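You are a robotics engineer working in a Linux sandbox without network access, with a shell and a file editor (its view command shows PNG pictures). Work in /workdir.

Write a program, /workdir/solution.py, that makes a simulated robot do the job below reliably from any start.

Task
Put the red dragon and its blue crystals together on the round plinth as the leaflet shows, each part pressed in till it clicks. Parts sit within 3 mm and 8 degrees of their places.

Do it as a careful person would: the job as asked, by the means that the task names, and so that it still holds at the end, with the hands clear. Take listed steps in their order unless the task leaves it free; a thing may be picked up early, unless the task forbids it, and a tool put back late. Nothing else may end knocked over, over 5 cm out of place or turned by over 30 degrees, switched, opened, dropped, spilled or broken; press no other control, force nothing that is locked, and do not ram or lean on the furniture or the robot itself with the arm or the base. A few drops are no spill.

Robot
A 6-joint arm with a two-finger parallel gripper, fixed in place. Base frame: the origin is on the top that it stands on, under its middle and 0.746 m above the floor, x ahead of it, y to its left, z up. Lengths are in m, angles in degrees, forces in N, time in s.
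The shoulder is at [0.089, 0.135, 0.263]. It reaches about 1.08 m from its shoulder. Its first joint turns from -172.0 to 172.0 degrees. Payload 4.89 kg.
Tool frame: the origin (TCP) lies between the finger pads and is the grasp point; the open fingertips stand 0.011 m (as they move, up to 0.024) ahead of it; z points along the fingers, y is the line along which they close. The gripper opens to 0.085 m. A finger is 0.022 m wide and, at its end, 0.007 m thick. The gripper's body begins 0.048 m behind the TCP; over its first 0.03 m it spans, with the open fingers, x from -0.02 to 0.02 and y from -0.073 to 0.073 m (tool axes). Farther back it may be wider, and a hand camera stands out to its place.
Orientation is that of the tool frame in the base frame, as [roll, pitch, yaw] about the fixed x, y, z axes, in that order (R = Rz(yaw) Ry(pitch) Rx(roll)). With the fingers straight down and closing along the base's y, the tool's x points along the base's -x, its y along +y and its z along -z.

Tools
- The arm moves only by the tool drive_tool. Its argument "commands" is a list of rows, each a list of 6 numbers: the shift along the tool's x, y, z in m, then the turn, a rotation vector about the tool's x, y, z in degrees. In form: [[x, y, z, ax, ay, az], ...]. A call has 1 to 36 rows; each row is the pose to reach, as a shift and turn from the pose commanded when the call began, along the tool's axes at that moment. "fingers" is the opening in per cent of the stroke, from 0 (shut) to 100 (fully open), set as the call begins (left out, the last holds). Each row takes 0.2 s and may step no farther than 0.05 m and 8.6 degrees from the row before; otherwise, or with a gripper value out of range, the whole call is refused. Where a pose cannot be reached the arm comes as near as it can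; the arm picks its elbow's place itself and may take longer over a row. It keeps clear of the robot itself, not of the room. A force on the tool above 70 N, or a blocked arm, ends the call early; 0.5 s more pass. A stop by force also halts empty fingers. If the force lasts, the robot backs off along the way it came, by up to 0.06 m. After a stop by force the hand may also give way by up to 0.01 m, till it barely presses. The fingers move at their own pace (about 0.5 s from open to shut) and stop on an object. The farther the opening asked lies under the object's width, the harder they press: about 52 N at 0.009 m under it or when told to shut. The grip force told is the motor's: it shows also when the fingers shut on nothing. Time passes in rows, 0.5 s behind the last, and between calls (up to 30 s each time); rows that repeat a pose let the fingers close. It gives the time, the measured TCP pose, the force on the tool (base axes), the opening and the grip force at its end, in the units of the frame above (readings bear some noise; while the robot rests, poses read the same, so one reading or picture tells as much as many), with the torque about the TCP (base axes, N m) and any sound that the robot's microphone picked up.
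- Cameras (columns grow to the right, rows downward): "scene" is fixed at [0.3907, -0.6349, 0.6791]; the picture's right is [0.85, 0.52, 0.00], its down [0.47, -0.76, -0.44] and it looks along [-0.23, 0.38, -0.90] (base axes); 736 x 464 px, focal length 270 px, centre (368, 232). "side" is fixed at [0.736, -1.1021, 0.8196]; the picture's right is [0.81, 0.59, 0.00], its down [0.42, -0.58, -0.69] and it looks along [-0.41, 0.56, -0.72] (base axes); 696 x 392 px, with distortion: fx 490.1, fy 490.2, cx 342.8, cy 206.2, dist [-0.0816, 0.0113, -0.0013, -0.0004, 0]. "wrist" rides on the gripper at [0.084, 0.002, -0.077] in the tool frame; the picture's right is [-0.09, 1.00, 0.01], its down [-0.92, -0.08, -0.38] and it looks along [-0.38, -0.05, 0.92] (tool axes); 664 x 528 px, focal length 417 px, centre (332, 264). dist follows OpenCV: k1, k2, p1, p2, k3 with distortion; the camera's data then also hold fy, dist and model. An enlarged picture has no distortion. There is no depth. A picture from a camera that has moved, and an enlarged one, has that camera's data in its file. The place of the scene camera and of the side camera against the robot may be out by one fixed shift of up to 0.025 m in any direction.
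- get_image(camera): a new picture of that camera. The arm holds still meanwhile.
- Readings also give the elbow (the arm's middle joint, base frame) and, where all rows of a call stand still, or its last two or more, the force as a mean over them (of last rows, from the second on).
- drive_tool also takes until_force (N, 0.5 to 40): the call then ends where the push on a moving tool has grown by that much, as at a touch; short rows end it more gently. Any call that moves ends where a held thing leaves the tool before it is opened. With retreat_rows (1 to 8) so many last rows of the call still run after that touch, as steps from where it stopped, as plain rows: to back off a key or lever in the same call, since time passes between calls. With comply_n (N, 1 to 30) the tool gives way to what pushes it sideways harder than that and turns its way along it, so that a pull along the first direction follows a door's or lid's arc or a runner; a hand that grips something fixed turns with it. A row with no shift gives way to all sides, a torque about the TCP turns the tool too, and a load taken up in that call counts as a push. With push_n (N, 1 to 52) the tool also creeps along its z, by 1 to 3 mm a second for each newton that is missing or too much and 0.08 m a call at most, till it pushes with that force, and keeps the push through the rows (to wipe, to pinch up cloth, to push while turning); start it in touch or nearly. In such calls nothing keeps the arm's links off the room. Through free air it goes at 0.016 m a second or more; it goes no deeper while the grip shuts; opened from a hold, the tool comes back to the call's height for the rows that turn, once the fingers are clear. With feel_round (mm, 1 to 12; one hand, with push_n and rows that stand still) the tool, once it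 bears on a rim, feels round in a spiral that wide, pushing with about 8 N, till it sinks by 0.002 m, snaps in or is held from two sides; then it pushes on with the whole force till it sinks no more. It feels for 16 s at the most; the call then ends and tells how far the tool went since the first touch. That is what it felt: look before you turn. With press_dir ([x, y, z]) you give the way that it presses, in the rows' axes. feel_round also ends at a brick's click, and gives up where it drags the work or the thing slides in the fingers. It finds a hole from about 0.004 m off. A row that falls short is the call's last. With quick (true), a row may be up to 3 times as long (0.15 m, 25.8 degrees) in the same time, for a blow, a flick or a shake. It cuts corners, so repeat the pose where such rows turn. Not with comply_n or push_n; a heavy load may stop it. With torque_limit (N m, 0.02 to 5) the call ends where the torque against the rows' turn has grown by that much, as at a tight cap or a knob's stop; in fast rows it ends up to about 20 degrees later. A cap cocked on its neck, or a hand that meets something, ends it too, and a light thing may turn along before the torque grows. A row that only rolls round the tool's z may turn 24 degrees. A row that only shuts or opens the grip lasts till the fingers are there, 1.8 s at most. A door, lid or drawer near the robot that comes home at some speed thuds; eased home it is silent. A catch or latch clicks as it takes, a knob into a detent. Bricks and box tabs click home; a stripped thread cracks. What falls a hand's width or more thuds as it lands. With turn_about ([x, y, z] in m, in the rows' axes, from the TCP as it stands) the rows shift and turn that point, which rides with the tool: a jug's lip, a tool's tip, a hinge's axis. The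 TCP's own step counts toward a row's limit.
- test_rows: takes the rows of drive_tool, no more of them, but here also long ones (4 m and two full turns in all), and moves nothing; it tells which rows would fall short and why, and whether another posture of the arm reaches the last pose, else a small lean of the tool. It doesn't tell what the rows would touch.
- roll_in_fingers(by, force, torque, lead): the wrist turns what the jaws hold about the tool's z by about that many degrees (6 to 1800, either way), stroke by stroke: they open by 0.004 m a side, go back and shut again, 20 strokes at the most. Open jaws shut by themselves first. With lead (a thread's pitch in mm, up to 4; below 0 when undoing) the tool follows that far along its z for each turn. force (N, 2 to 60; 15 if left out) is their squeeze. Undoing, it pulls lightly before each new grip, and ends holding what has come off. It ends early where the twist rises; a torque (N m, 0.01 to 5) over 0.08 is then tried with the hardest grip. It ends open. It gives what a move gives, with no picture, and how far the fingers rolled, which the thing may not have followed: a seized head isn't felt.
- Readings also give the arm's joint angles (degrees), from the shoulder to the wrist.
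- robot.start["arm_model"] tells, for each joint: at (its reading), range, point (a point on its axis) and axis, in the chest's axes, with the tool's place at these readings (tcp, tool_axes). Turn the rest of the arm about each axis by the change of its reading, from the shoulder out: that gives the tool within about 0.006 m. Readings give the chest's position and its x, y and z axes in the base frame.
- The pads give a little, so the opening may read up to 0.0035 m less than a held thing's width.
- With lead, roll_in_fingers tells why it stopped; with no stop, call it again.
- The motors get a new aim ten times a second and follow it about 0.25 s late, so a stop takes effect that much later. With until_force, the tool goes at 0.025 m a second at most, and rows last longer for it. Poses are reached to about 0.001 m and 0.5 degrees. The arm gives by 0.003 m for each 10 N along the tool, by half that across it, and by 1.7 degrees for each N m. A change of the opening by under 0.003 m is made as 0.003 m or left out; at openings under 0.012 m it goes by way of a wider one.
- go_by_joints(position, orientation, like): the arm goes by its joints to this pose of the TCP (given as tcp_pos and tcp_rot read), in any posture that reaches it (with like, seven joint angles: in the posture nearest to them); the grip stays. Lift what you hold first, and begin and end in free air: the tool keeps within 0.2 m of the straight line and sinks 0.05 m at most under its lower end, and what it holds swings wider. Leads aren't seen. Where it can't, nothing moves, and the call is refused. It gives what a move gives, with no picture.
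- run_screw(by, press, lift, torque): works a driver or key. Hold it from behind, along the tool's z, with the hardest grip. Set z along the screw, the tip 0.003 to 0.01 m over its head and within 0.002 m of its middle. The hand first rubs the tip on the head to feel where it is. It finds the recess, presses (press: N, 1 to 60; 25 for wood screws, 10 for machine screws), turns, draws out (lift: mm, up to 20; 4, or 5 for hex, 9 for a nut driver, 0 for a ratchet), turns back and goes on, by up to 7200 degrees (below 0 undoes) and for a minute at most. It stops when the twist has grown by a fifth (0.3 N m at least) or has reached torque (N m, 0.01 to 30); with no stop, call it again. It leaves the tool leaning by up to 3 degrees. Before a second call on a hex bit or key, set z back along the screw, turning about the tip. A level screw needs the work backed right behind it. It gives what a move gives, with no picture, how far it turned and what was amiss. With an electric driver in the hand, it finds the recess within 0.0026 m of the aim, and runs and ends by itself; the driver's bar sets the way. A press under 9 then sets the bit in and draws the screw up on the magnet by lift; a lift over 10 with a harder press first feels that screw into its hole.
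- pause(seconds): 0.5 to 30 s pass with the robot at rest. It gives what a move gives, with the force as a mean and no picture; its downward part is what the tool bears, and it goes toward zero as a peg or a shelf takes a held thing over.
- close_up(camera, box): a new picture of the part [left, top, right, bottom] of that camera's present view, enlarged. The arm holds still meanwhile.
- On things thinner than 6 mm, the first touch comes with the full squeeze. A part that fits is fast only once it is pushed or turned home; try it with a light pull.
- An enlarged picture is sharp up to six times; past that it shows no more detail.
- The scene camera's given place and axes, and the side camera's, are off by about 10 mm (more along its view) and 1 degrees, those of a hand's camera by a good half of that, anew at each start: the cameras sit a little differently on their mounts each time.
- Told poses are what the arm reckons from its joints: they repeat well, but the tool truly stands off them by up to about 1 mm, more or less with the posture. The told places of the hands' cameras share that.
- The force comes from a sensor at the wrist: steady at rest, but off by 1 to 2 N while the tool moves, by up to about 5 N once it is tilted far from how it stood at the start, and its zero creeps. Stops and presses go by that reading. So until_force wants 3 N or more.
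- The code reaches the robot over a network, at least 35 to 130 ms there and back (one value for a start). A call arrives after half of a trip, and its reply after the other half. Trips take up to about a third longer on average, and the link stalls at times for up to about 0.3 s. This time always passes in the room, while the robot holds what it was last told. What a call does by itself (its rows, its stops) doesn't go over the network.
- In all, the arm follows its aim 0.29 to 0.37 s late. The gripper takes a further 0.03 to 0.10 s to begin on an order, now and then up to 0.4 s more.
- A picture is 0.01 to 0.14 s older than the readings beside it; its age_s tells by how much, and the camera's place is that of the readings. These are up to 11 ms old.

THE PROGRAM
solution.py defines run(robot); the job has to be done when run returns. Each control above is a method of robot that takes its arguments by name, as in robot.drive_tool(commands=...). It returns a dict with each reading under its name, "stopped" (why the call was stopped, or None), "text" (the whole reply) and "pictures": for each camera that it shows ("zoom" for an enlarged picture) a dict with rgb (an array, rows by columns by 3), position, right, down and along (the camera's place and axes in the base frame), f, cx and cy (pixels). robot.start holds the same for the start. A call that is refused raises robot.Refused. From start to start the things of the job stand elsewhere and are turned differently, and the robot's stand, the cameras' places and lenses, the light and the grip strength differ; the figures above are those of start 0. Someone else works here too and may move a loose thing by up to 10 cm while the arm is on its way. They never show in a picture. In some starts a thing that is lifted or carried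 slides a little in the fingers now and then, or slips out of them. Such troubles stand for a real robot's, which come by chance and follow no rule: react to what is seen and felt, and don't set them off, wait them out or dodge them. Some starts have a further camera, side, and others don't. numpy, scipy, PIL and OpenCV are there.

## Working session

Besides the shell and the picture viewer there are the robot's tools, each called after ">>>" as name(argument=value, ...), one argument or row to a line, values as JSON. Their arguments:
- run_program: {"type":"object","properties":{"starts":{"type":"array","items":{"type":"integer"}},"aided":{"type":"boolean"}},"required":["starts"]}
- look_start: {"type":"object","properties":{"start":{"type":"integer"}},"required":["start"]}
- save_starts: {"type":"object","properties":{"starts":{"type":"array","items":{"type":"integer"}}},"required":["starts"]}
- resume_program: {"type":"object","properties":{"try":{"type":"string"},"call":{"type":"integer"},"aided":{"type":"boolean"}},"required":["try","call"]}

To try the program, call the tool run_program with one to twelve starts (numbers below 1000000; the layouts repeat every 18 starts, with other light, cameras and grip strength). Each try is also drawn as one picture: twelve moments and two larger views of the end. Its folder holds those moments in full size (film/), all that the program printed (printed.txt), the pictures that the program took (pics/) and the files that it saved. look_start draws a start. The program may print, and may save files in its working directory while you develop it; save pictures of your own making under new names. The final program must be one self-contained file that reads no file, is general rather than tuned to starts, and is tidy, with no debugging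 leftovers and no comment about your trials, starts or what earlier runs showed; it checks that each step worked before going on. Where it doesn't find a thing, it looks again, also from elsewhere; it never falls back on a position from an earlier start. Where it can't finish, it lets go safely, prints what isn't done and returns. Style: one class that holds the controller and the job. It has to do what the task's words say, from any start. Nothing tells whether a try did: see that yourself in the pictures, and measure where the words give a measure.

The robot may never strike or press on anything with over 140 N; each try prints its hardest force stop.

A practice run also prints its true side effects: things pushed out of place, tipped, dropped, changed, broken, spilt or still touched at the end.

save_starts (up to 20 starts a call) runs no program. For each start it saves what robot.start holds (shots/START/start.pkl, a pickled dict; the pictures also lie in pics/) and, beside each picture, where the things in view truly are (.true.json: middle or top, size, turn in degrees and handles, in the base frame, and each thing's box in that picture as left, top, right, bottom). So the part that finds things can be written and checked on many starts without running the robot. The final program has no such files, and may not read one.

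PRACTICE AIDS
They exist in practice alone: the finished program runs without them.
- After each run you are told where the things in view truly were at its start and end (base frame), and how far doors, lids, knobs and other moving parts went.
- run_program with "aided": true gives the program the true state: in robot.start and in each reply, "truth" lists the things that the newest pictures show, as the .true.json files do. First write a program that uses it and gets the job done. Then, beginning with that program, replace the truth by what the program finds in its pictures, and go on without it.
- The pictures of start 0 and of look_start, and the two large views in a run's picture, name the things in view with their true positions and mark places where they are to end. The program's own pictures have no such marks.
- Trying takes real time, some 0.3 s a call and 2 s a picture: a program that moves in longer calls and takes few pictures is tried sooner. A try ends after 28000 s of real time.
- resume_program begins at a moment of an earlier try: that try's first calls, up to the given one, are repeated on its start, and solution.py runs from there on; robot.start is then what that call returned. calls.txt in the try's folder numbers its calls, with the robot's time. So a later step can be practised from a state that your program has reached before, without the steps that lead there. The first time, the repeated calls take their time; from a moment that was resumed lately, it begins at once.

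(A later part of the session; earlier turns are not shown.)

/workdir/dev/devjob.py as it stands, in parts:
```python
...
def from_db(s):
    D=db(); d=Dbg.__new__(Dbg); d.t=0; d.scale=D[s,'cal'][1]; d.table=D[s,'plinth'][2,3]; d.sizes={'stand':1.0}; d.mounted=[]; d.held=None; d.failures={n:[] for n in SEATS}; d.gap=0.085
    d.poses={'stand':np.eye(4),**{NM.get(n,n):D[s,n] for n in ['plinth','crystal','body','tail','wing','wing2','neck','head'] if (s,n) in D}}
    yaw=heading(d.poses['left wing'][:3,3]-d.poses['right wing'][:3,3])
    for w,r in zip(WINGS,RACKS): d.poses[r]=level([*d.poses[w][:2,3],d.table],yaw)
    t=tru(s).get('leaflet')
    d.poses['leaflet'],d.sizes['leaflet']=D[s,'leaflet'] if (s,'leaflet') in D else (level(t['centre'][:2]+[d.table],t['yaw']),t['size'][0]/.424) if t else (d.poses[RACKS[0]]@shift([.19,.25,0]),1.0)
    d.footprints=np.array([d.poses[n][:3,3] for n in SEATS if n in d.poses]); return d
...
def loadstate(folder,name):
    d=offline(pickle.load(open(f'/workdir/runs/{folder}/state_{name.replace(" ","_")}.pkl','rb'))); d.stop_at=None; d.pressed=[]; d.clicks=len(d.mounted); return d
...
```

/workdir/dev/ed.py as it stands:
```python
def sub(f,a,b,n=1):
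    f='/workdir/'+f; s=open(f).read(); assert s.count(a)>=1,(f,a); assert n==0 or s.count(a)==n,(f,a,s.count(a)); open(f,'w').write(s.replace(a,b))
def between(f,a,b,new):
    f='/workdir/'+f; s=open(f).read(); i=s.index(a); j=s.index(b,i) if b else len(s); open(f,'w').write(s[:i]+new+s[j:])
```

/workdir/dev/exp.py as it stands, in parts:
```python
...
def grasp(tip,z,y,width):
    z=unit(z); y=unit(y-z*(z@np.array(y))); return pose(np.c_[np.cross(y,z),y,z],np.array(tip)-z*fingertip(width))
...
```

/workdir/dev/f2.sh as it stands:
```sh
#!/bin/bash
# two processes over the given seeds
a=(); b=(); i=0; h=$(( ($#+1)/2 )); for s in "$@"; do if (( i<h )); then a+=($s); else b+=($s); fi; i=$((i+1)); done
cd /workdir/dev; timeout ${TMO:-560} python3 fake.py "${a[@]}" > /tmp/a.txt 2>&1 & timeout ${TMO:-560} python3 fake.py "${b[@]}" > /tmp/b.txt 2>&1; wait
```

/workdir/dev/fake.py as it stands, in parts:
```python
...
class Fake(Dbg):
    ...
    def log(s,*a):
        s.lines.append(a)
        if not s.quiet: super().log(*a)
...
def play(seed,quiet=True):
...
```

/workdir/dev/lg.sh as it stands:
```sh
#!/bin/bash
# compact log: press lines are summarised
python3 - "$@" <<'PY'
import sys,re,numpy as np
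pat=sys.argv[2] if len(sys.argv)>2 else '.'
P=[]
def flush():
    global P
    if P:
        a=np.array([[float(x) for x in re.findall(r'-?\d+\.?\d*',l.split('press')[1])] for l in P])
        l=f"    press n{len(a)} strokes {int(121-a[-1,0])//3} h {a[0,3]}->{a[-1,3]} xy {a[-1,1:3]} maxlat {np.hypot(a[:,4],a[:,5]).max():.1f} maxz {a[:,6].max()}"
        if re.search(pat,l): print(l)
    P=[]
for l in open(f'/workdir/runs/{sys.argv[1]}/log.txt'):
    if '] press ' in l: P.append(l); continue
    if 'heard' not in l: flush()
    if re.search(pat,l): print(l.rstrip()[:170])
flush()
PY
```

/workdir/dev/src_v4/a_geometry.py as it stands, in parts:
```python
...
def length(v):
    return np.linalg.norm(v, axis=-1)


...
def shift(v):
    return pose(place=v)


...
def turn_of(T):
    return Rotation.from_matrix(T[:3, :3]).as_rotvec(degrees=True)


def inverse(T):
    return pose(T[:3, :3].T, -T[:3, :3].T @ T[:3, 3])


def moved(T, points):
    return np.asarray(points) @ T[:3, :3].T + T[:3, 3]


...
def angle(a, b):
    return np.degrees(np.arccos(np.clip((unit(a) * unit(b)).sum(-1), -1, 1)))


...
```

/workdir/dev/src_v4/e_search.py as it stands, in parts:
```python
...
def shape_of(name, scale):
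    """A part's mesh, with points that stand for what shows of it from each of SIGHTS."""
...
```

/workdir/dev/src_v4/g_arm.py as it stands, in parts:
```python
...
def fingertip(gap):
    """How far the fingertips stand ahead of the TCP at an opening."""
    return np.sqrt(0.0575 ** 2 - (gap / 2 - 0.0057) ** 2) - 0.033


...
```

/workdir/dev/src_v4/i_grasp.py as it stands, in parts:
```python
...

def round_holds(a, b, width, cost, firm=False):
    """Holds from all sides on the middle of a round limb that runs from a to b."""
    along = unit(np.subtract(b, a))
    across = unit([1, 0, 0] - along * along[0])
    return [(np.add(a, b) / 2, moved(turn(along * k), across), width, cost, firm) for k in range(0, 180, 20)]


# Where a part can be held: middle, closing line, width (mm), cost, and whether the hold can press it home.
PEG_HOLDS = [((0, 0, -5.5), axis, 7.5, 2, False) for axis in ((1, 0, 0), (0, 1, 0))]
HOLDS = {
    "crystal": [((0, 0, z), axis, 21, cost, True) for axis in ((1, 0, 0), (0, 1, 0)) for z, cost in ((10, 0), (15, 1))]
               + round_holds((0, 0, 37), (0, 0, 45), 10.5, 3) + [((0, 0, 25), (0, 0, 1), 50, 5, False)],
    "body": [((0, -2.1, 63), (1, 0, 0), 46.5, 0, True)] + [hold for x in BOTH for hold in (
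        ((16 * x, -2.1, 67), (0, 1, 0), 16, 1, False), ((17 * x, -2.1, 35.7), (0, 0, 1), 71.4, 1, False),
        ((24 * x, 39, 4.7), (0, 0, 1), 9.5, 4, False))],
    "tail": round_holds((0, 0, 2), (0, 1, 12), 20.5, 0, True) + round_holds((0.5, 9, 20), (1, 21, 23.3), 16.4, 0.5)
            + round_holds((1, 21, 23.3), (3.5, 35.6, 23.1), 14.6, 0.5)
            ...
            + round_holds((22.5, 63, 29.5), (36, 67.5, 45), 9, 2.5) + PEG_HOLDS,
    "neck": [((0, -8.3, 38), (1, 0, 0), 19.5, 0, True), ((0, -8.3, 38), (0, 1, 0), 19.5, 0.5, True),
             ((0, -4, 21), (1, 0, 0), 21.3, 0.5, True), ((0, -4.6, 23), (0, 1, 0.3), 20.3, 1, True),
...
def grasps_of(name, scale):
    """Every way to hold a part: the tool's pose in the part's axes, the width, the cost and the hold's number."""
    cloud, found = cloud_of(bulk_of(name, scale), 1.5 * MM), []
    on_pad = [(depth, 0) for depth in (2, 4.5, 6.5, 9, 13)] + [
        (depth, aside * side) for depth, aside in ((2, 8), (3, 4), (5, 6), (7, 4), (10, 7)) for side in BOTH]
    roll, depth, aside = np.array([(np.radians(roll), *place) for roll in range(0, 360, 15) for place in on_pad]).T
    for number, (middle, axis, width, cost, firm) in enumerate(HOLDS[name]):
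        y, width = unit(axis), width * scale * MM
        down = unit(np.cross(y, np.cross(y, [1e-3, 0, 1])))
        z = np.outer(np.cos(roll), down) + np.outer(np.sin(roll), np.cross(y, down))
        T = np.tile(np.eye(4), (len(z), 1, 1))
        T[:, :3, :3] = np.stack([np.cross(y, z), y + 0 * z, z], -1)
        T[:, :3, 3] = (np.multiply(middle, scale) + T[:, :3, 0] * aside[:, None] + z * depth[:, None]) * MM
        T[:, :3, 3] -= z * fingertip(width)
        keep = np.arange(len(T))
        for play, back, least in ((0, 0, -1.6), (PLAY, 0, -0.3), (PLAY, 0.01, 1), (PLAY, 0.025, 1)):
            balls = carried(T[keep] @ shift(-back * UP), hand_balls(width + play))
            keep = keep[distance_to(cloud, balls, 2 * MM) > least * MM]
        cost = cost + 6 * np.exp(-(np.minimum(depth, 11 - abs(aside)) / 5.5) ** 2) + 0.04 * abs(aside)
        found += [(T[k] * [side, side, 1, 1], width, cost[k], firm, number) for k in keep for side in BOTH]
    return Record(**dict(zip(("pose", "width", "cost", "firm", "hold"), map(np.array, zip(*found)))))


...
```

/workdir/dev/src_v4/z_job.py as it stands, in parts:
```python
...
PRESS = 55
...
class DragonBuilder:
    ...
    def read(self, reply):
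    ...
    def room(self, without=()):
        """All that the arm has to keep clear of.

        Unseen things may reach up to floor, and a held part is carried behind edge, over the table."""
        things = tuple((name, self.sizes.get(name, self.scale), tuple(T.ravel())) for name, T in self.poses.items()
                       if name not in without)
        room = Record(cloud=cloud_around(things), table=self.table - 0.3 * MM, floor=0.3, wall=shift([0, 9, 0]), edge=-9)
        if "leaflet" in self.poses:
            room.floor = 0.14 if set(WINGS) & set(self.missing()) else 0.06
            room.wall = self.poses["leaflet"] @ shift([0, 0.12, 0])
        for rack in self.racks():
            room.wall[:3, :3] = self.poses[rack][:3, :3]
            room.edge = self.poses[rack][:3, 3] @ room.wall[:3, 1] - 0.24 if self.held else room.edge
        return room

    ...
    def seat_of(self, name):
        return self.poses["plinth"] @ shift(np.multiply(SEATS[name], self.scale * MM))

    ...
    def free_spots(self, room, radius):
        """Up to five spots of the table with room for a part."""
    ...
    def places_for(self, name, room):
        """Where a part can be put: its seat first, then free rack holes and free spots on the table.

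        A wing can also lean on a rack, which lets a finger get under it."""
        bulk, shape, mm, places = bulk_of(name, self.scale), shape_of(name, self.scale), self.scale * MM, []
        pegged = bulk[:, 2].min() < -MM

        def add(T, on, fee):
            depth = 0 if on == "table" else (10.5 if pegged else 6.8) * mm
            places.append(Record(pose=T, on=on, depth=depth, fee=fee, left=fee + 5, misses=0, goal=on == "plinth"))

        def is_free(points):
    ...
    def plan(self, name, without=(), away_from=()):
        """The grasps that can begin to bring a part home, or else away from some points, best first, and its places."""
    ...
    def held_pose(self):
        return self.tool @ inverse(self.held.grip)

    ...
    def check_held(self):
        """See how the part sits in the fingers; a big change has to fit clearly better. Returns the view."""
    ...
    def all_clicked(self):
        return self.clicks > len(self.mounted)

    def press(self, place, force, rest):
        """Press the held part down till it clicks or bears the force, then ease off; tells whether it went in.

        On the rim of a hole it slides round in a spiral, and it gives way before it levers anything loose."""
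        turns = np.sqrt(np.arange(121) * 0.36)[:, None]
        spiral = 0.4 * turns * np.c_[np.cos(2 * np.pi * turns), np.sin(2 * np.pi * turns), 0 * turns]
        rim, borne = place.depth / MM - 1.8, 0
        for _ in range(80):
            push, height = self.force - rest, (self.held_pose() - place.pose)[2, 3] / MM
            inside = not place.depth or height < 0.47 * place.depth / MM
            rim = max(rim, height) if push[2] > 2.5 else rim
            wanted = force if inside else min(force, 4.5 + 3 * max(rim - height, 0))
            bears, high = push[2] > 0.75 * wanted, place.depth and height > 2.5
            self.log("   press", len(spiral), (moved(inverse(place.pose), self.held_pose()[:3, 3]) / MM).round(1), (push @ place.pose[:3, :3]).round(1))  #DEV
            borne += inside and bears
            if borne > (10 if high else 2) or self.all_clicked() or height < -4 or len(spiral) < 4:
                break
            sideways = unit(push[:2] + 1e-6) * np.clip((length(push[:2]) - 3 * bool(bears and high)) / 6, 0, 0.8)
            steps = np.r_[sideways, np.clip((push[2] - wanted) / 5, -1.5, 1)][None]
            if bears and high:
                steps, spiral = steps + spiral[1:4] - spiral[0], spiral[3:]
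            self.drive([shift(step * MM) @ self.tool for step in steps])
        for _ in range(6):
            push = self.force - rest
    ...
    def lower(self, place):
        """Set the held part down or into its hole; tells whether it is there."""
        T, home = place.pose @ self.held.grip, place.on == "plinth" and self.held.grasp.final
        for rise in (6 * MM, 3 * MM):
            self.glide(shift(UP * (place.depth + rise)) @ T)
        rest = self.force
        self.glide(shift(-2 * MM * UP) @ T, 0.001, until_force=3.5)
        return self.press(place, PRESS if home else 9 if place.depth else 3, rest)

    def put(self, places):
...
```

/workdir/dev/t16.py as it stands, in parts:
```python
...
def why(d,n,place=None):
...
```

```bash
cd /workdir/dev && cat fake.py
```

```text
from devjob import *
from t16 import why
def random_layout(seed):
    r=np.random.default_rng(seed); d=Fake.__new__(Fake); d.scale=[0.9,0.96,1.03][seed//10%3]; d.table=r.uniform(-.01,0.002); d.sizes={'stand':1.0,'leaflet':1.0}
    h=r.choice([90,90,90,135,135,180,-90])+r.uniform(-5,5)
    y={90:(60,210),135:(30,120),180:(80,210),-90:(-200,-150)}[int(round(h/45)*45)]
    B=turn(UP*h)@shift([-r.uniform(.52,.6),-r.uniform(*y)*MM,d.table])
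    P=d.poses={'stand':np.eye(4),'leaflet':B@level([r.uniform(-.05,.05),r.uniform(.25,.29),0],r.uniform(-6,6))}
    for w,k,x in zip(WINGS,RACKS,(-1,1)):
        P[k]=B@shift([.19*x,0,0]); P[w]=P[k]@shift(UP*RACK_TOP*d.scale*MM)@turn([0,2.3*x,0])
    for n in ['plinth','body','tail','head','neck','crystal']:
        tree=cKDTree(np.concatenate([moved(T,d.model(o).skin) for o,T in P.items()]))
        while True:
            if n=='plinth': T=B@level([r.uniform(-.09,.09),r.uniform(-.16,.03),0],r.uniform(0,360)); pts=moved(T,d.model(n).skin[::7])
            else:
                ups=[u for u in RESTS[n] if u[2]!=1]; up=ups[r.integers(len(ups))]
                tilt=pose(Rotation.align_vectors(UP,up)[0].as_matrix())@shift(-shape_of(n,d.scale).middle); b=bulk_of(n,d.scale)
                x=r.uniform(*{'body':(-.4,-.15),'tail':(-.35,.1)}.get(n,(-.07,.39)))
                T=B@level([x,r.uniform(-.265,.12),-moved(tilt,b)[:,2].min()],r.uniform(0,360))@tilt; pts=moved(T,b[::3])
                if length((pts-P['plinth'][:3,3])[:,:2]).min()<.089*d.scale or (abs(pts[:,:2]-[.006,-.032])<[.146,.183]).all(1).any(): continue
            if tree.query(pts,distance_upper_bound=.003)[0].min()>1: P[n]=T; break
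    return d
class Fake(Dbg):
    t=0; quiet=True; force=0
    def press(s,*a): s.clicks+=1; s.story+='p'
    def log(s,*a):
        s.lines.append(a)
        if not s.quiet: super().log(*a)
    def drive(s,poses,gap=None,**o):
        s.tool=np.array(poses[-1]); s.t+=.2*len(poses)+.5
        if gap is not None: s.gap=round(float(min(gap,OPEN)),4)
        return True
    def check_around(s,p,but): list(islice(s.look_round(p,0.05,0.38,list(s.poses.keys()-{"stand","leaflet"})),1))
    def locate(s,n):
        sh=shape_of(n,s.scale); k=len(list(islice(s.look_round(moved(s.poses[n],sh.middle),sh.radius,sought=[n]),2)))
        if k<2: s.log('SETBACK','fewviews')
        return [1]
    def check_plinth(s,*a): pass
    def check_held(s): return 1
    def aim(s,p,v): return True
    def pick(s,name,grasps):
        T=s.poses[name]; grasp=s.reach_for(name,grasps)
        s.tool=T@grasp.pose; s.gap=round(grasp.width,4); s.held=Record(name=name,grip=grasp.pose,grasp=grasp); del s.poses[name]
        s.story+=f' {name[0] if name!=s.tag else ""}h{grasps_of(name,s.scale).hold[grasp.number]}'
    def lower(s,place):
        s.tool=place.pose@s.held.grip; s.story+={'plinth':'P','table':'T'}.get(place.on,'R')
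        if place.on=='plinth' and s.held.grasp.final: s.clicks+=1
        return True
    def put_back(s,T): s.tool=T@s.held.grip; s.story+='B'; s.release()
    def next_move(s,n):
        try: return super().next_move(n)
        except Setback: raise KeyError
def play(seed,quiet=True):
    if seed<100: d=from_db(seed); d.__class__=Fake
    else: d=random_layout(seed)
    d.camera=loadstate('018_start5','head').camera; d.mounted=[]; d.held=None; d.clicks=0; d.pressed=[]; d.failures={n:[] for n in SEATS}; d.gap=OPEN; d.lines=[]; d.quiet=quiet; d.story=''; d.last_seen={}
    d.on_table=[moved(d.poses[n],shape_of(n,d.scale).middle) for n in SEATS if n in d.poses and n not in WINGS]
    c=d.poses['plinth'][:3,3]; d.tool=level([*c[:2],.36],heading(c-SHOULDER)+166)@turn([180,0,0]); t0=time.time()
    while joint_room(joints_at(d.tool))<2: d.tool=turn(UP*2,SHOULDER)@d.tool
    for n in SEATS:
        d.tag=n; d.story+=' |'+n[:2]
        try:
            if n in d.poses: d.keep_trying(16,d.advance,n); continue
        except (KeyError,Setback) as e:
            d.story+=' FAIL'+('r' if isinstance(e,Setback) else '')
            if not quiet: why(d,n); why(d,n,d.seat_of(n))
        d.mounted.append(n); d.clicks=len(d.mounted); d.set_plinth(d.poses['plinth'])
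    print(seed,d.story,'| noroute',sum(l[0]=='no route' for l in d.lines),'setb',sum(l[0]=='SETBACK' for l in d.lines),f'{time.time()-t0:.0f}s',flush=True); return d
if __name__=='__main__':
    for s in sys.argv[1:]: play(int(s),len(sys.argv)>2)
```

```bash
cd /workdir/dev && python3 - <<'EOF'
from ed import *
import inspect; print(inspect.getsource(sub))
sub('i_grasp','''def round_holds(a, b, width, cost, firm=False):
    """Holds from all sides on the middle of a round limb that runs from a to b."""''','''def round_holds(a, b, width, cost, firm=False, sides=range(0, 180, 20)):
    """Holds from many sides on the middle of a round limb that runs from a to b."""''')
sub('i_grasp','width, cost, firm) for k in range(0, 180, 20)]','width, cost, firm) for k in sides]')
between('i_grasp','    "tail": round_holds','    "neck": [((0','''    "tail": round_holds((0, 0, 2), (0, 1, 12), 20.5, 0, True, (-40, -20, 0, 20, 40))
            + round_holds((1, 21, 23.3), (3.5, 35.6, 23.1), 15.4, 0.5, sides=(*range(-90, 61, 15), 68, 72, 76, 80, 84))
            + round_holds((1.5, 28, 23.2), (5.7, 42, 23.2), 14.6, 1, sides=(68, 72, 76, 80, 84))
            + round_holds((3, 35.6, 23), (9, 49.1, 23.4), 13.4, 3)
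            + round_holds((22.5, 63, 29.5), (36, 67.5, 45), 10, 8, sides=(-40, -20, 0))
            + round_holds((9.2, 49.7, 23), (21.4, 62.4, 29.2), 11.4, 12) + PEG_HOLDS,
''')
sub('i_grasp','for depth in (2, 4.5, 6.5, 9, 13)]','for depth in (2, 3.2, 4.4, 5.5, 6.8, 9, 13)]')
EOF
grep -n '"tail": round' -A8 ../src/i_grasp.py; python3 - <<'EOF'
import re
s=open('/workdir/dev/fake.py').read()
s=s.replace("""h{grasps_of(name,s.scale).hold[grasp.number]}'""","""h{grasps_of(name,s.scale).hold[grasp.number]}'
        p=moved(inverse(grasp.pose),np.multiply(HOLDS[name][grasps_of(name,s.scale).hold[grasp.number]][0],s.scale*MM)); dd=min((fingertip(grasp.width)-p[2])/MM,11-abs(p[0])/MM)
        if dd<5: s.story+=f'({dd:.0f})'""")
s=s.replace("            if n in d.poses: d.keep_trying","            if n in d.poses and os.environ.get('ONLY',n).count(n): d.keep_trying")
open('/workdir/dev/fake.py','w').write(s)
EOF
ONLY=tail ./f2.sh $(seq 0 17); cat /tmp/a.txt /tmp/b.txt
```

```text
def sub(f,a,b,n=1):
    f='/workdir/'+f; s=open(f).read(); assert s.count(a)>=1,(f,a); assert n==0 or s.count(a)==n,(f,a,s.count(a)); open(f,'w').write(s.replace(a,b))

23:    "tail": round_holds((0, 0, 2), (0, 1, 12), 20.5, 0, True) + round_holds((0.5, 9, 20), (1, 21, 23.3), 16.4, 0.5)
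24-            + round_holds((1, 21, 23.3), (3.5, 35.6, 23.1), 14.6, 0.5)
25-            + round_holds((3, 35.6, 23), (9, 49.1, 23.4), 12.6, 1)
26-            + round_holds((9.2, 49.7, 23), (21.4, 62.4, 29.2), 10.4, 1.5)
27-            + round_holds((22.5, 63, 29.5), (36, 67.5, 45), 9, 2.5) + PEG_HOLDS,
28-    "neck": [((0, -8.3, 38), (1, 0, 0), 19.5, 0, True), ((0, -8.3, 38), (0, 1, 0), 19.5, 0.5, True),
29-             ((0, -4, 21), (1, 0, 0), 21.3, 0.5, True), ((0, -4.6, 23), (0, 1, 0.3), 20.3, 1, True),
30-             ((0, -2, 18), (0, 0, 1), 56.7, 3, False)]
31-            + round_holds((0, -3, 18), (0, -6, 28), 21, 4) + PEG_HOLDS,
Traceback (most recent call last):
  File "/workdir/dev/fake.py", line 72, in <module>
    for s in sys.argv[1:]: play(int(s),len(sys.argv)>2)
                           ~~~~^^^^^^^^^^^^^^^^^^^^^^^^
  File "/workdir/dev/fake.py", line 56, in play
    if seed<100: d=from_db(seed); d.__class__=Fake
                   ~~~~~~~^^^^^^
  File "/workdir/dev/devjob.py", line 34, in from_db
    D=db(); d=Dbg.__new__(Dbg); d.t=0; d.scale=D[s,'cal'][1]; d.table=D[s,'plinth'][2,3]; d.sizes={'stand':1.0}; d.mounted=[]; d.held=None; d.failures={n:[] for n in SEATS}; d.gap=0.085
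                                               ~^^^^^^^^^
KeyError: (0, 'cal')
Traceback (most recent call last):
  File "/workdir/dev/fake.py", line 72, in <module>
    for s in sys.argv[1:]: play(int(s),len(sys.argv)>2)
                           ~~~~^^^^^^^^^^^^^^^^^^^^^^^^
  File "/workdir/dev/fake.py", line 56, in play
    if seed<100: d=from_db(seed); d.__class__=Fake
                   ~~~~~~~^^^^^^
  File "/workdir/dev/devjob.py", line 36, in from_db
    yaw=heading(d.poses['left wing'][:3,3]-d.poses['right wing'][:3,3])
                ~~~~~~~^^^^^^^^^^^^^
KeyError: 'left wing'Traceback (most recent call last):
  File "<stdin>", line 3, in <module>
  File "/workdir/dev/ed.py", line 2, in sub
    f='/workdir/'+f; s=open(f).read(); assert s.count(a)>=1,(f,a); assert n==0 or s.count(a)==n,(f,a,s.count(a)); open(f,'w').write(s.replace(a,b))
                       ~~~~^^^
FileNotFoundError: [Errno 2] No such file or directory: '/workdir/i_grasp'
```

```bash
cd /workdir/dev && python3 - <<'EOF'
from ed import *
G='src/i_grasp.py'
sub(G,'''def round_holds(a, b, width, cost, firm=False):
    """Holds from all sides on the middle of a round limb that runs from a to b."""''','''def round_holds(a, b, width, cost, firm=False, sides=range(0, 180, 20)):
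    """Holds from many sides on the middle of a round limb that runs from a to b."""''')
sub(G,'width, cost, firm) for k in range(0, 180, 20)]','width, cost, firm) for k in sides]')
s=open('/workdir/'+G).read(); a=s.index('    "tail": round_holds'); b=s.index('    "neck": [((0')
s=s[:a]+'''    "tail": round_holds((0, 0, 2), (0, 1, 12), 20.5, 0, True, (0, -40, -20, 20, 40))
            + round_holds((1, 21, 23.3), (3.5, 35.6, 23.1), 15.4, 0.5, sides=(*range(-90, 61, 15), 68, 72, 76, 80, 84))
            + round_holds((1.5, 28, 23.2), (5.7, 42, 23.2), 14.6, 1, sides=(68, 72, 76, 80, 84))
            + round_holds((3, 35.6, 23), (9, 49.1, 23.4), 13.4, 3)
            + round_holds((22.5, 63, 29.5), (36, 67.5, 45), 10, 8, sides=(-40, -20, 0))
            + round_holds((9.2, 49.7, 23), (21.4, 62.4, 29.2), 11.4, 12) + PEG_HOLDS,
'''+s[b:]; open('/workdir/'+G,'w').write(s)
sub(G,'for depth in (2, 4.5, 6.5, 9, 13)]','for depth in (2, 3.2, 4.4, 5.5, 6.8, 9, 13)]')
sub('dev/fake.py',"d=from_db(seed); d.__class__=Fake","d=loadstate(sorted(glob.glob(f'/workdir/runs/*_start{seed}/state_crystal.pkl'))[-1].split('/')[-2],'crystal'); d.__class__=Fake")
EOF
ls /workdir/runs/*/state_crystal.pkl | cut -d/ -f4 | tr '\n' ' '; ONLY=tail ./f2.sh $(seq 0 17); cat /tmp/a.txt /tmp/b.txt
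```

```text
018_start5 018_start6 021_start1 021_start2 021_start3 021_start4 021_start7 021_start8 030_start0 030_start10 030_start11 030_start12 030_start13 030_start9 036_start13 036_start14 036_start15 036_start16 036_start17 036_start9 Traceback (most recent call last):
  File "/workdir/src/z_job.py", line 721, in keep_trying
    if step(*things):
       ~~~~^^^^^^^^^
  File "/workdir/src/z_job.py", line 696, in advance
    self.check_around(self.poses[name][:3, 3], name)
    ~~~~~~~~~~~~~~~~~^^^^^^^^^^^^^^^^^^^^^^^^^^^^^^^
  File "/workdir/dev/fake.py", line 33, in check_around
    def check_around(s,p,but): list(islice(s.look_round(p,0.05,0.38,list(s.poses.keys()-{"stand","leaflet"})),1))
                               ~~~~^^^^^^^^^^^^^^^^^^^^^^^^^^^^^^^^^^^^^^^^^^^^^^^^^^^^^^^^^^^^^^^^^^^^^^^^^^^^^^
  File "/workdir/src/z_job.py", line 161, in look_round
    if self.travel(T[best]):
       ~~~~~~~~~~~^^^^^^^^^
  File "/workdir/src/z_job.py", line 99, in travel
    if not (self.drive(rows[:far], gap) and self.drive(rows[far:], gap, until_force=10)):
                                            ~~~~~~~~~~^^^^^^^^^^^^^^^^^^^^^^^^^^^^^^^^^
  File "/workdir/dev/fake.py", line 30, in drive
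    s.tool=np.array(poses[-1]); s.t+=.2*len(poses)+.5
                    ~~~~~^^^^
IndexError: index -1 is out of bounds for axis 0 with size 0

During handling of the above exception, another exception occurred:

Traceback (most recent call last):
  File "/workdir/dev/fake.py", line 72, in <module>
    for s in sys.argv[1:]: play(int(s),len(sys.argv)>2)
                           ~~~~^^^^^^^^^^^^^^^^^^^^^^^^
  File "/workdir/dev/fake.py", line 65, in play
    if n in d.poses and os.environ.get('ONLY',n).count(n): d.keep_trying(16,d.advance,n); continue
                                                           ~~~~~~~~~~~~~^^^^^^^^^^^^^^^^
  File "/workdir/src/z_job.py", line 723, in keep_trying
    except (Setback, self.robot.Refused) as setback:
                     ^^^^^^^^^^
AttributeError: 'Fake' object has no attribute 'robot'. Did you mean: 'room'?
Traceback (most recent call last):
  File "/workdir/src/z_job.py", line 721, in keep_trying
    if step(*things):
       ~~~~^^^^^^^^^
  File "/workdir/src/z_job.py", line 696, in advance
    self.check_around(self.poses[name][:3, 3], name)
    ~~~~~~~~~~~~~~~~~^^^^^^^^^^^^^^^^^^^^^^^^^^^^^^^
  File "/workdir/dev/fake.py", line 33, in check_around
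    def check_around(s,p,but): list(islice(s.look_round(p,0.05,0.38,list(s.poses.keys()-{"stand","leaflet"})),1))
                               ~~~~^^^^^^^^^^^^^^^^^^^^^^^^^^^^^^^^^^^^^^^^^^^^^^^^^^^^^^^^^^^^^^^^^^^^^^^^^^^^^^
  File "/workdir/src/z_job.py", line 161, in look_round
    if self.travel(T[best]):
       ~~~~~~~~~~~^^^^^^^^^
  File "/workdir/src/z_job.py", line 99, in travel
    if not (self.drive(rows[:far], gap) and self.drive(rows[far:], gap, until_force=10)):
                                            ~~~~~~~~~~^^^^^^^^^^^^^^^^^^^^^^^^^^^^^^^^^
  File "/workdir/dev/fake.py", line 30, in drive
    s.tool=np.array(poses[-1]); s.t+=.2*len(poses)+.5
                    ~~~~~^^^^
IndexError: index -1 is out of bounds for axis 0 with size 0

During handling of the above exception, another exception occurred:

Traceback (most recent call last):
  File "/workdir/dev/fake.py", line 72, in <module>
    for s in sys.argv[1:]: play(int(s),len(sys.argv)>2)
                           ~~~~^^^^^^^^^^^^^^^^^^^^^^^^
  File "/workdir/dev/fake.py", line 65, in play
    if n in d.poses and os.environ.get('ONLY',n).count(n): d.keep_trying(16,d.advance,n); continue
                                                           ~~~~~~~~~~~~~^^^^^^^^^^^^^^^^
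  File "/workdir/src/z_job.py", line 723, in keep_trying
    except (Setback, self.robot.Refused) as setback:
                     ^^^^^^^^^^
AttributeError: 'Fake' object has no attribute 'robot'. Did you mean: 'room'?
```

```bash
cd /workdir/dev && python3 - <<'EOF'
from ed import *
sub('dev/fake.py',"        s.tool=np.array(poses[-1]);","        if not len(poses): return True\n        s.tool=np.array(poses[-1]);")
sub('dev/fake.py',"    t=0; quiet=True; force=0","    t=0; quiet=True; force=0; robot=Record(Refused=ZeroDivisionError)")
EOF
ONLY=tail ./f2.sh $(seq 0 17); cat /tmp/a.txt /tmp/b.txt | sed 's/|cr |bo//; s/|ri |le |ne |he//' | tail -30
```

```text
0   |ta h18(3)R h0P  | noroute 0 setb 0 10s
1   |ta h48(2)T h36P h0p  | noroute 0 setb 0 10s
2   |ta h18(2)R h0P  | noroute 0 setb 0 10s
3   |ta h48T h48(2)T h36P h0p  | noroute 0 setb 0 24s
4   |ta h20(2)P h0p  | noroute 0 setb 0 6s
5   |ta h35R h0(4)P  | noroute 0 setb 0 9s
6   |ta h8P h0p  | noroute 0 setb 0 6s
7   |ta h7R h0(4)P  | noroute 0 setb 0 10s
8   |ta h20(2)P h0p  | noroute 0 setb 0 7s
9   |ta h48(2)T h35P h0p  | noroute 0 setb 0 18s
10   |ta h20(5)P h0p  | noroute 0 setb 0 8s
11   |ta h47(3)T h48(2)T h20(5)P h0p  | noroute 0 setb 0 17s
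12   |ta h48(2)T h20(3)P h0p  | noroute 0 setb 0 9s
13   |ta h5(2)T h36P h0p  | noroute 0 setb 0 15s
14   |ta h18(2)R h0P  | noroute 0 setb 0 9s
15   |ta h20P h0p  | noroute 0 setb 0 7s
16   |ta h20(3)P h0p  | noroute 0 setb 0 6s
17   |ta h19(2)P h0p  | noroute 0 setb 0 6s
```

```bash
cd /workdir/dev && python3 - <<'EOF'
from ed import *
G='src/i_grasp.py'; Z='src/z_job.py'
sub(G,'PEG_HOLDS = [((0, 0, -5.5), axis, 7.5, 2, False)','PEG_HOLDS = [((0, 0, -7), axis, 7.5, 3, False)')
sub(G,'cost + 6 * np.exp(-(np.minimum(depth, 11 - abs(aside)) / 5.5) ** 2)','cost + 9 * np.exp(-(np.minimum(depth, 11 - abs(aside)) / 4.7) ** 2)')
sub(Z,'table=self.table - 0.3 * MM','table=self.table - MM')
sub(Z,'''            places.append(Record(pose=T, on=on,''','''            fee += 8 * max(-0.32 - moved(inverse(self.poses["leaflet"]), T[:3, 3])[1], 0) * (on != "plinth")
            places.append(Record(pose=T, on=on,''')
sub(Z,'''        A wing can also lean on a rack, which lets a finger get under it."""''','''        Places near the table's front edge cost more. A wing can also lean on a rack, which lets a finger under it."""''')
sub(Z,'''        return self.press(place, PRESS if home else 9 if place.depth else 3, rest)
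''','''        inside = self.press(place, PRESS if home else 9 if place.depth else 3, rest)
        if self.all_clicked() or not (inside and place.depth):
            return inside
        self.check_held()
        error = inverse(place.pose) @ self.held_pose()
        self.log("in hole", (error[:3, 3] / MM).round(1), turn_of(error).round(1))  #DEV
        return length(error[:2, 3]) < 3 * MM and error[2, 3] < 0.55 * place.depth and angle(error[:3, 2], UP) < 12
''')
sub(Z,'''            push, height = self.force - rest, (self.held_pose() - place.pose)[2, 3] / MM
''','''            push, (*aside, height) = self.force - rest, (self.held_pose() - place.pose)[:3, 3] / MM
''')
sub(Z,'''self.all_clicked() or height < -4 or len(spiral) < 4:''','''self.all_clicked() or max(-height, length(aside)) > 4 or len(spiral) < 4:''')
EOF
./f2.sh $(seq 0 17); cat /tmp/a.txt /tmp/b.txt | tail -30
```

```text
0  |cr h3(2)P |bo h1(5)T h0P |ta h36R h0P |ri h0P |le h0P |ne h0P |he h17R h0P | noroute 0 setb 0 29s
1  |cr h1(2)P |bo h1(3)T h0P |ta h48(2)T h36P h0p |ri h0P |le h0P |ne h3(3)R h0P |he h18R h0P | noroute 0 setb 0 38s
2  |cr h8(3)P h1p |bo h1(4)T h0P |ta h18(2)R h0P |ri h0P |le h0P |ne h3R h0P |he h17R h0P | noroute 0 setb 0 43s
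3  |cr h8(2)T h3P |bo h2T h1(4)T h0P |ta h43(3)T h35P h0p |ri h0P |le h0P |ne h3R h0P |he h15R h0P | noroute 0 setb 0 45s
4  |cr lh0R lh0R lh0R lh0R lh0R lh0R lh0R lh0R lh0R lh0R lh0R lh0R lh0R lh0R lh0R lh0R FAILr |bo h1(3)T h0P |ta h20(5)P h0p |ri h0P |le h0P |ne h1(3)R h0P |he h16R h0P | noroute 0 setb 0 82s
5  |cr h1(2)P |bo h1(3)T h0P |ta h35R h0(5)P |ri h0P |le h0P |ne h10R h0P |he h18R h0P | noroute 0 setb 0 41s
6  |cr h3P |bo h2T h1(5)P h0p |ta h8P h0p |ri h0P |le h0P |ne h0T h0P |he h15R h0P | noroute 0 setb 0 39s
7  |cr h3(2)P |bo h2T h1(4)P h0p |ta h7R h10P h0p |ri h0P |le h0P |ne h10R h0P |he h17R h0P | noroute 0 setb 0 47s
8  |cr h2T h3T h1P |bo h1(3)T h0P |ta h20(5)P h0p |ri h0P |le h0P |ne h3(5)R h0P |he h7(2)T h15R h0P | noroute 0 setb 0 52s
9  |cr h1T h3P |bo h1(3)T h0P |ta h48(5)T h35P h0p |ri h0P |le h0P |ne h1(3)R h0P |he h18R h0P | noroute 0 setb 0 51s
10  |cr h0T h1(2)P |bo h2T h1(4)P h0p |ta h20(5)P h0p |ri h0P |le h0P |ne h3(5)R h0P |he h16R h0P | noroute 0 setb 0 41s
11  |cr h3(2)P |bo h2T h1(4)T h0P |ta h47(5)T h48(2)T h20(5)P h0p |ri h0P |le h0P |ne h3R h0P |he h16R h0P | noroute 0 setb 0 43s
12  |cr h12(2)T h1P |bo h2T h1T h0P |ta h48(3)T h35P h0p |ri h0P |le h0P |ne h3R h0P |he h16R h0P | noroute 0 setb 0 44s
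13  |cr h10(2)T h1P |bo h2T h1(5)T h0P |ta h5(4)T h36P h0p |ri h0P |le h0P |ne h3(5)T h1(5)R h0P |he h18R h0P | noroute 6 setb 0 58s
14  |cr h9(5)T h3P |bo h2T h1(4)P h0p |ta h18(3)R h0P |ri h0P |le h0P |ne h3T h1(5)R h0P |he h17R h0P | noroute 0 setb 0 46s
15  |cr h1(2)P |bo h2T h1(5)T h0P |ta h20P h0p |ri h0P |le h0(5)P |ne h1(2)R h0P |he h16R h0P | noroute 0 setb 0 37s
16  |cr h3T h1P |bo h2T h1(4)P h0p |ta h20(3)P h0p |ri h0P |le h0P |ne h1(2)R h0P |he h16R h0P | noroute 0 setb 0 36s
17  |cr h10(2)P h3p |bo h2T h1(4)P h0p |ta h35P h0p |ri h0P |le h0P |ne h1(5)R h0P |he h16R h0P | noroute 0 setb 0 36s
```

```bash
cd /workdir/dev && cat t16.py; cat > t30.py <<'EOF'
from fake import *
d=loadstate('021_start4','crystal'); d.__class__=Fake; d.lines=[]; d.quiet=False; d.failures={n:[] for n in SEATS}
B=d.poses['right rack']@shift([.19,0,0])
for n,T in d.poses.items(): print(n,moved(inverse(B),T[:3,3]).round(3),T[2,:3].round(2))
d.plan('crystal'); why(d,'crystal'); why(d,'crystal',d.seat_of('crystal'))
room=d.room(['crystal']); print(list(d.free_spots(room,shape_of('crystal',d.scale).radius)))
EOF
python3 t30.py; python3 st.py crystal 15 | grep snap
```

```text
from devjob import *
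def why(d,n,place=None):
    G=grasps_of(n,d.scale); T=(d.poses[n] if place is None else place)@G.pose; room=d.room([n])
    j=joints_at(T); ok=(T[:,2,2]<0.1); s=f'{n}: {len(T)} down {ok.sum()}'
    low=np.array([ (lambda b:(t[2,:3]@b[:,:3].T-b[:,3]).min()+t[2,3]-room.table)(hand_balls(w+PLAY)) for t,w in zip(T,G.width)])
    ok&=low>MM; s+=f' table {ok.sum()}'; ok&=joint_room(j)>3; s+=f' joints {ok.sum()}'
    idx=np.flatnonzero(ok); res={}
    for o in d.poses:
        if o==n: continue
        tree=cKDTree(moved(d.poses[o],d.model(o).skin))
        def dist(b): return (tree.query(b[...,:3],distance_upper_bound=.1)[0]-b[...,3]).min(-1)
        h=np.array([dist(carried(T[k:k+1],hand_balls(G.width[k]+PLAY))[0]) for k in idx]); a=dist(arm_balls(j[idx]))
        if (h<MM).any(): res['hand-'+o]=h
        if (a<MM).any(): res['arm-'+o]=a
    print(s,{k:int((v<MM).sum()) for k,v in res.items()})
    if res:
        m=np.min(list(res.values()),0); print('   best clear',np.sort(m)[::-1][:5]*1000,'thorough ok',np.isfinite(hold_costs(room,d.poses[n],G.pose,G.width,True)).sum(), 'joints',j[idx[m.argmax()]].round())
if __name__=='__main__':
  for s,n in ((2,'crystal'),(3,'crystal'),(4,'crystal'),(13,'crystal'),(4,'left wing'),(11,'tail')):
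    d=from_db(s); d.mounted=list(SEATS)[:list(SEATS).index(n)]; d.set_plinth(d.poses['plinth']); print(s,end=' '); why(d,n)
stand [0.587 0.07  0.004] [0. 0. 1.]
leaflet [0.011 0.264 0.004] [0. 0. 1.]
plinth [0.022 0.003 0.001] [0. 0. 1.]
body [-0.132 -0.197  0.03 ] [ 0.99 -0.   -0.16]
left wing [ 0.191 -0.002  0.024] [-0.04 -0.01  1.  ]
left rack [ 0.19  -0.001 -0.   ] [0. 0. 1.]
right wing [-0.19  -0.001  0.024] [ 0.04 -0.01  1.  ]
right rack [-0.19 -0.    0.  ] [0. 0. 1.]
tail [ 0.1   -0.185  0.01 ] [ 0.96 -0.25  0.09]
neck [ 0.258 -0.117  0.011] [ 0.99 -0.07 -0.09]
head [ 0.382 -0.154  0.008] [0.94 0.19 0.27]
crystal [0.358 0.071 0.01 ] [-1.   -0.    0.01]
[104s p24] plan crystal inf False () 0
crystal: 6632 down 4538 table 546 joints 20 {'hand-left wing': 20, 'arm-left wing': 20, 'hand-left rack': 8}
   best clear [-28.4507 -28.8182 -30.5365 -36.4299 -37.0607] thorough ok 0 joints [-104.   38.  121.  104.  118.  -29.]
crystal: 6632 down 4806 table 3043 joints 2016 {'arm-stand': 21, 'hand-leaflet': 2, 'arm-leaflet': 73, 'hand-plinth': 543, 'hand-body': 1, 'arm-body': 3, 'arm-left wing': 119, 'arm-left rack': 10, 'hand-right wing': 38, 'arm-right wing': 42, 'hand-right rack': 6, 'arm-neck': 2}
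   best clear [29.6817 29.6817 29.2199 29.2199 29.1993] thorough ok 0 joints [-102.   35.  103.  138.   90.  -97.]
[array([ 0.2104, -0.6019, -0.0029]), array([-0.0446, -0.3019, -0.0029]), array([-0.0296, -0.7069, -0.0029]), array([ 0.1654, -0.6919, -0.0029]), array([-0.0446, -0.4519, -0.0029])]
cryst 021_1   hold  1 d 2.0 a 8 tilt 14 g+0.2 t0 >pl75 t0 s40h-2 snap s40h-0
cryst 021_4   hold  1 d 5.0 a 6 tilt 0  g+0.1 t0 >pl1 t0 s40h-0 snap s40h0
cryst 021_8   hold  1 d 5.0 a 6 tilt 0  g+0.2 t0 >pl0 t0 s40h-1 snap s40h2
cryst 030_10  hold  1 d 6.5 a 0 tilt 0  g+0.3 t0 >pl0 t0 s0h1 snap s0h-0
cryst 030_12  hold  1 d 7.0 a 4 tilt 0  g+0.2 t0 >pl0 t0 s0h0 snap s0h-0
cryst 030_9   hold  1 d 3.0 a 4 tilt 30 g+0.1 t0 >pl60 t0 s0h1 snap s0h0
cryst 036_13  hold  1 d 8.6 a 2 tilt 0  g+0.4 s0h1 snap s0h0
cryst 036_14  hold  1 d 5.0 a 6 tilt 0  g+0.3 t0 >pl0 t0 s0h1 snap s0h0
cryst 036_16  hold  1 d 7.0 a 4 tilt 0  g-0.1 t0 >pl0 t0 s0h1 snap s0h-0
cryst 036_17  hold  1 d 6.5 a 0 tilt 0  g+0.0 t0 >pl1 t0 s0h1 snap s0h-0
cryst 036_9   hold  1 d 2.0 a 0 tilt 59 g+0.2 t0 >pl30 t0 s0h1 snap s0h-0
cryst 021_2   hold  3 d 2.0 a 8 tilt 14 g+0.7 t0 >pl76 t0 s40h-2 snap s40h-2
cryst 021_3   hold  3 d nan anan tilt 0  g+0.4 s40h-4 snap s40h-4
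cryst 021_7   hold  3 d 2.0 a 8 tilt 14 g+0.1 t0 >pl75 t0 s40h-0 snap s40h-0
cryst 030_0   hold  3 d 7.0 a 4 tilt 0  g-0.2 t0 >pl1 t0 s0h1 snap s0h-0
cryst 030_11  hold  3 d 2.0 a 8 tilt 14 g+0.1 t0 >pl74 t6 t0 >pl68 t0 s0h1 snap s0h-0
cryst 030_13  hold  3 d 3.0 a 4 tilt 29 g+0.4 t0 >pl60 t0 s0h1 snap s0h-0
cryst 036_15  hold  3 d 7.0 a 4 tilt 0  g-0.1 t0 >pl0 t0 s0h1 snap s0h-0
```

```bash
cd /workdir/dev && ./lg.sh 021_start4 | sed -n '/checkpoint crystal/,/checkpoint body/p' | head -40; ONLY=crystal timeout 60 python3 - <<'EOF' | head -40
from fake import *
play(4,False)
EOF
```

```text
[104s p24] === checkpoint crystal call 74
[116s p27] locate crystal 0.98 [0. 0.236] up [-1. -0. 0.01]
[116s p27] plan crystal inf False () 0
[116s p27] plan crystal inf False ['right wing'] 0
[116s p27] plan crystal 12.46 ['table', 'plinth'] ['left wing'] 0
[116s p27] plan left wing 2.52 ['right rack'] () 2
[129s p27] grasp 0 z [ 0.26 0. -0.97] tilt 13.0
[129s p28] pregrasp 0.89 [ 0.5 0.1 -0.3]
[133s p28] gripped 12.8 11.36 [-0.6 0.2 0.6]
[135s p29] in hand 0.84 [ 1.9 0.3 -1.5] [-1. -1.4 -0.9] sd [0.8 1.2 0.9 0.3 0.9 1.7] gap 12.8
[143s p29] carried to right rack 0.1 up [0. 0. 1.] tilt 14.0
[143s p30] in hand 0.86 [-0.5 -0.5 0. ] [-0.2 0.2 0.8] sd [0.8 1.2 1. 0.3 0.9 1.7] gap 12.8
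[143s p30] aim 0.94 [ 1.4 -1. -0.2] 0.03
[147s p30] feel from 7.55
[147s p30] stopped stopped in row 10: it sank and bears again, or is held from two sides; the commanded pose is now the measured [0.5, -0.6, 0.7]
[150s p30] lowered [ 0.5 -1. -0.2]
[112s p24] plan crystal inf False () 0
[112s p24] plan crystal inf False ['right wing'] 0
[112s p24] plan crystal 16.49 ['table', 'plinth'] ['left wing'] 0
[112s p24] plan left wing 2.94 ['left rack'] () 2
[123s p24] carried to left rack 0.59 up [0. 0. 1.] tilt 15.0
[137s p24] plan crystal inf False () 0
[137s p24] plan crystal inf False ['right wing'] 0
[137s p24] plan crystal inf False ['body'] 0
[137s p24] plan crystal inf False ['tail'] 0
[137s p24] plan crystal inf False ['neck'] 0
[137s p24] plan crystal inf False ['head'] 0
[137s p24] plan crystal 16.49 ['table', 'plinth'] ['left wing'] 0
[137s p24] plan left wing 1.93 ['left rack'] () 2
[146s p24] carried to left rack 0.58 up [0. 0. 1.] tilt 30.0
[160s p24] plan crystal inf False () 0
[160s p24] plan crystal inf False ['right wing'] 0
[160s p24] plan crystal inf False ['body'] 0
[160s p24] plan crystal inf False ['tail'] 0
[160s p24] plan crystal inf False ['neck'] 0
[160s p24] plan crystal inf False ['head'] 0
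[160s p24] plan crystal 16.49 ['table', 'plinth'] ['left wing'] 0
[160s p24] plan left wing 1.93 ['left rack'] () 2
[170s p24] carried to left rack 0.58 up [0. 0. 1.] tilt 30.0
[184s p24] plan crystal inf False () 0
[184s p24] plan crystal inf False ['right wing'] 0
[184s p24] plan crystal inf False ['body'] 0
[184s p24] plan crystal inf False ['tail'] 0
[184s p24] plan crystal inf False ['neck'] 0
[184s p24] plan crystal inf False ['head'] 0
[184s p24] plan crystal 16.49 ['table', 'plinth'] ['left wing'] 0
[184s p24] plan left wing 1.93 ['left rack'] () 2
[193s p24] carried to left rack 0.58 up [0. 0. 1.] tilt 30.0
[207s p24] plan crystal inf False () 0
[207s p24] plan crystal inf False ['right wing'] 0
[207s p24] plan crystal inf False ['body'] 0
[207s p24] plan crystal inf False ['tail'] 0
[207s p24] plan crystal inf False ['neck'] 0
[207s p24] plan crystal inf False ['head'] 0
[207s p24] plan crystal 16.49 ['table', 'plinth'] ['left wing'] 0
[207s p24] plan left wing 1.93 ['left rack'] () 2Traceback (most recent call last):
  File "<stdin>", line 13, in <module>
  File "<stdin>", line 8, in flush
IndexError: index 6 is out of bounds for axis 1 with size 6
Traceback (most recent call last):
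  File "<stdin>", line 2, in <module>
  File "/workdir/dev/fake.py", line 66, in play
    if n in d.poses and os.environ.get('ONLY',n).count(n): d.keep_trying(16,d.advance,n); continue
                                                           ~~~~~~~~~~~~~^^^^^^^^^^^^^^^^
  File "/workdir/src/z_job.py", line 728, in keep_trying
    if step(*things):
       ~~~~^^^^^^^^^
  File "/workdir/src/z_job.py", line 719, in advance
    self.transfer(*self.next_move(name))
    ~~~~~~~~~~~~~^^^^^^^^^^^^^^^^^^^^^^^
  File "/workdir/src/z_job.py", line 672, in transfer
    self.put(places)
    ~~~~~~~~^^^^^^^^
  File "/workdir/src/z_job.py", line 638, in put
    place, grip = self.carry(places), self.held.grip
                  ~~~~~~~~~~^^^^^^^^
  File "/workdir/src/z_job.py", line 564, in carry
    self.log("carried to", places[k].on, costs[k], "up", places[k].pose[2, :3].round(2), "tilt", angle(self.tool[:3, 2], -UP).round())  #DEV
    ~~~~~~~~^^^^^^^^^^^^^^^^^^^^^^^^^^^^^^^^^^^^^^^^^^^^^^^^^^^^^^^^^^^^^^^^^^^^^^^^^^^^^^^^^^^^^^^^^^^^^^^^^^^^^^^^^^^^^^^^^^^^^^^^^^
  File "/workdir/dev/fake.py", line 28, in log
    if not s.quiet: super().log(*a)
                    ~~~~~~~~~~~^^^^
  File "/workdir/dev/devjob.py", line 8, in log
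    print(f'[{s.t:.0f}s p{s.n}]',' '.join(' '.join(str(np.round(x,3) if isinstance(x,np.ndarray) else round(float(x),2) if isinstance(x,(float,np.floating)) else x) for x in a).split()),flush=True)
    ~~~~~^^^^^^^^^^^^^^^^^^^^^^^^^^^^^^^^^^^^^^^^^^^^^^^^^^^^^^^^^^^^^^^^^^^^^^^^^^^^^^^^^^^^^^^^^^^^^^^^^^^^^^^^^^^^^^^^^^^^^^^^^^^^^^^^^^^^^^^^^^^^^^^^^^^^^^^^^^^^^^^^^^^^^^^^^^^^^^^^^^^^^^^^^^^^
BrokenPipeError: [Errno 32] Broken pipe
Exception ignored on flushing sys.stdout:
BrokenPipeError: [Errno 32] Broken pipe
```

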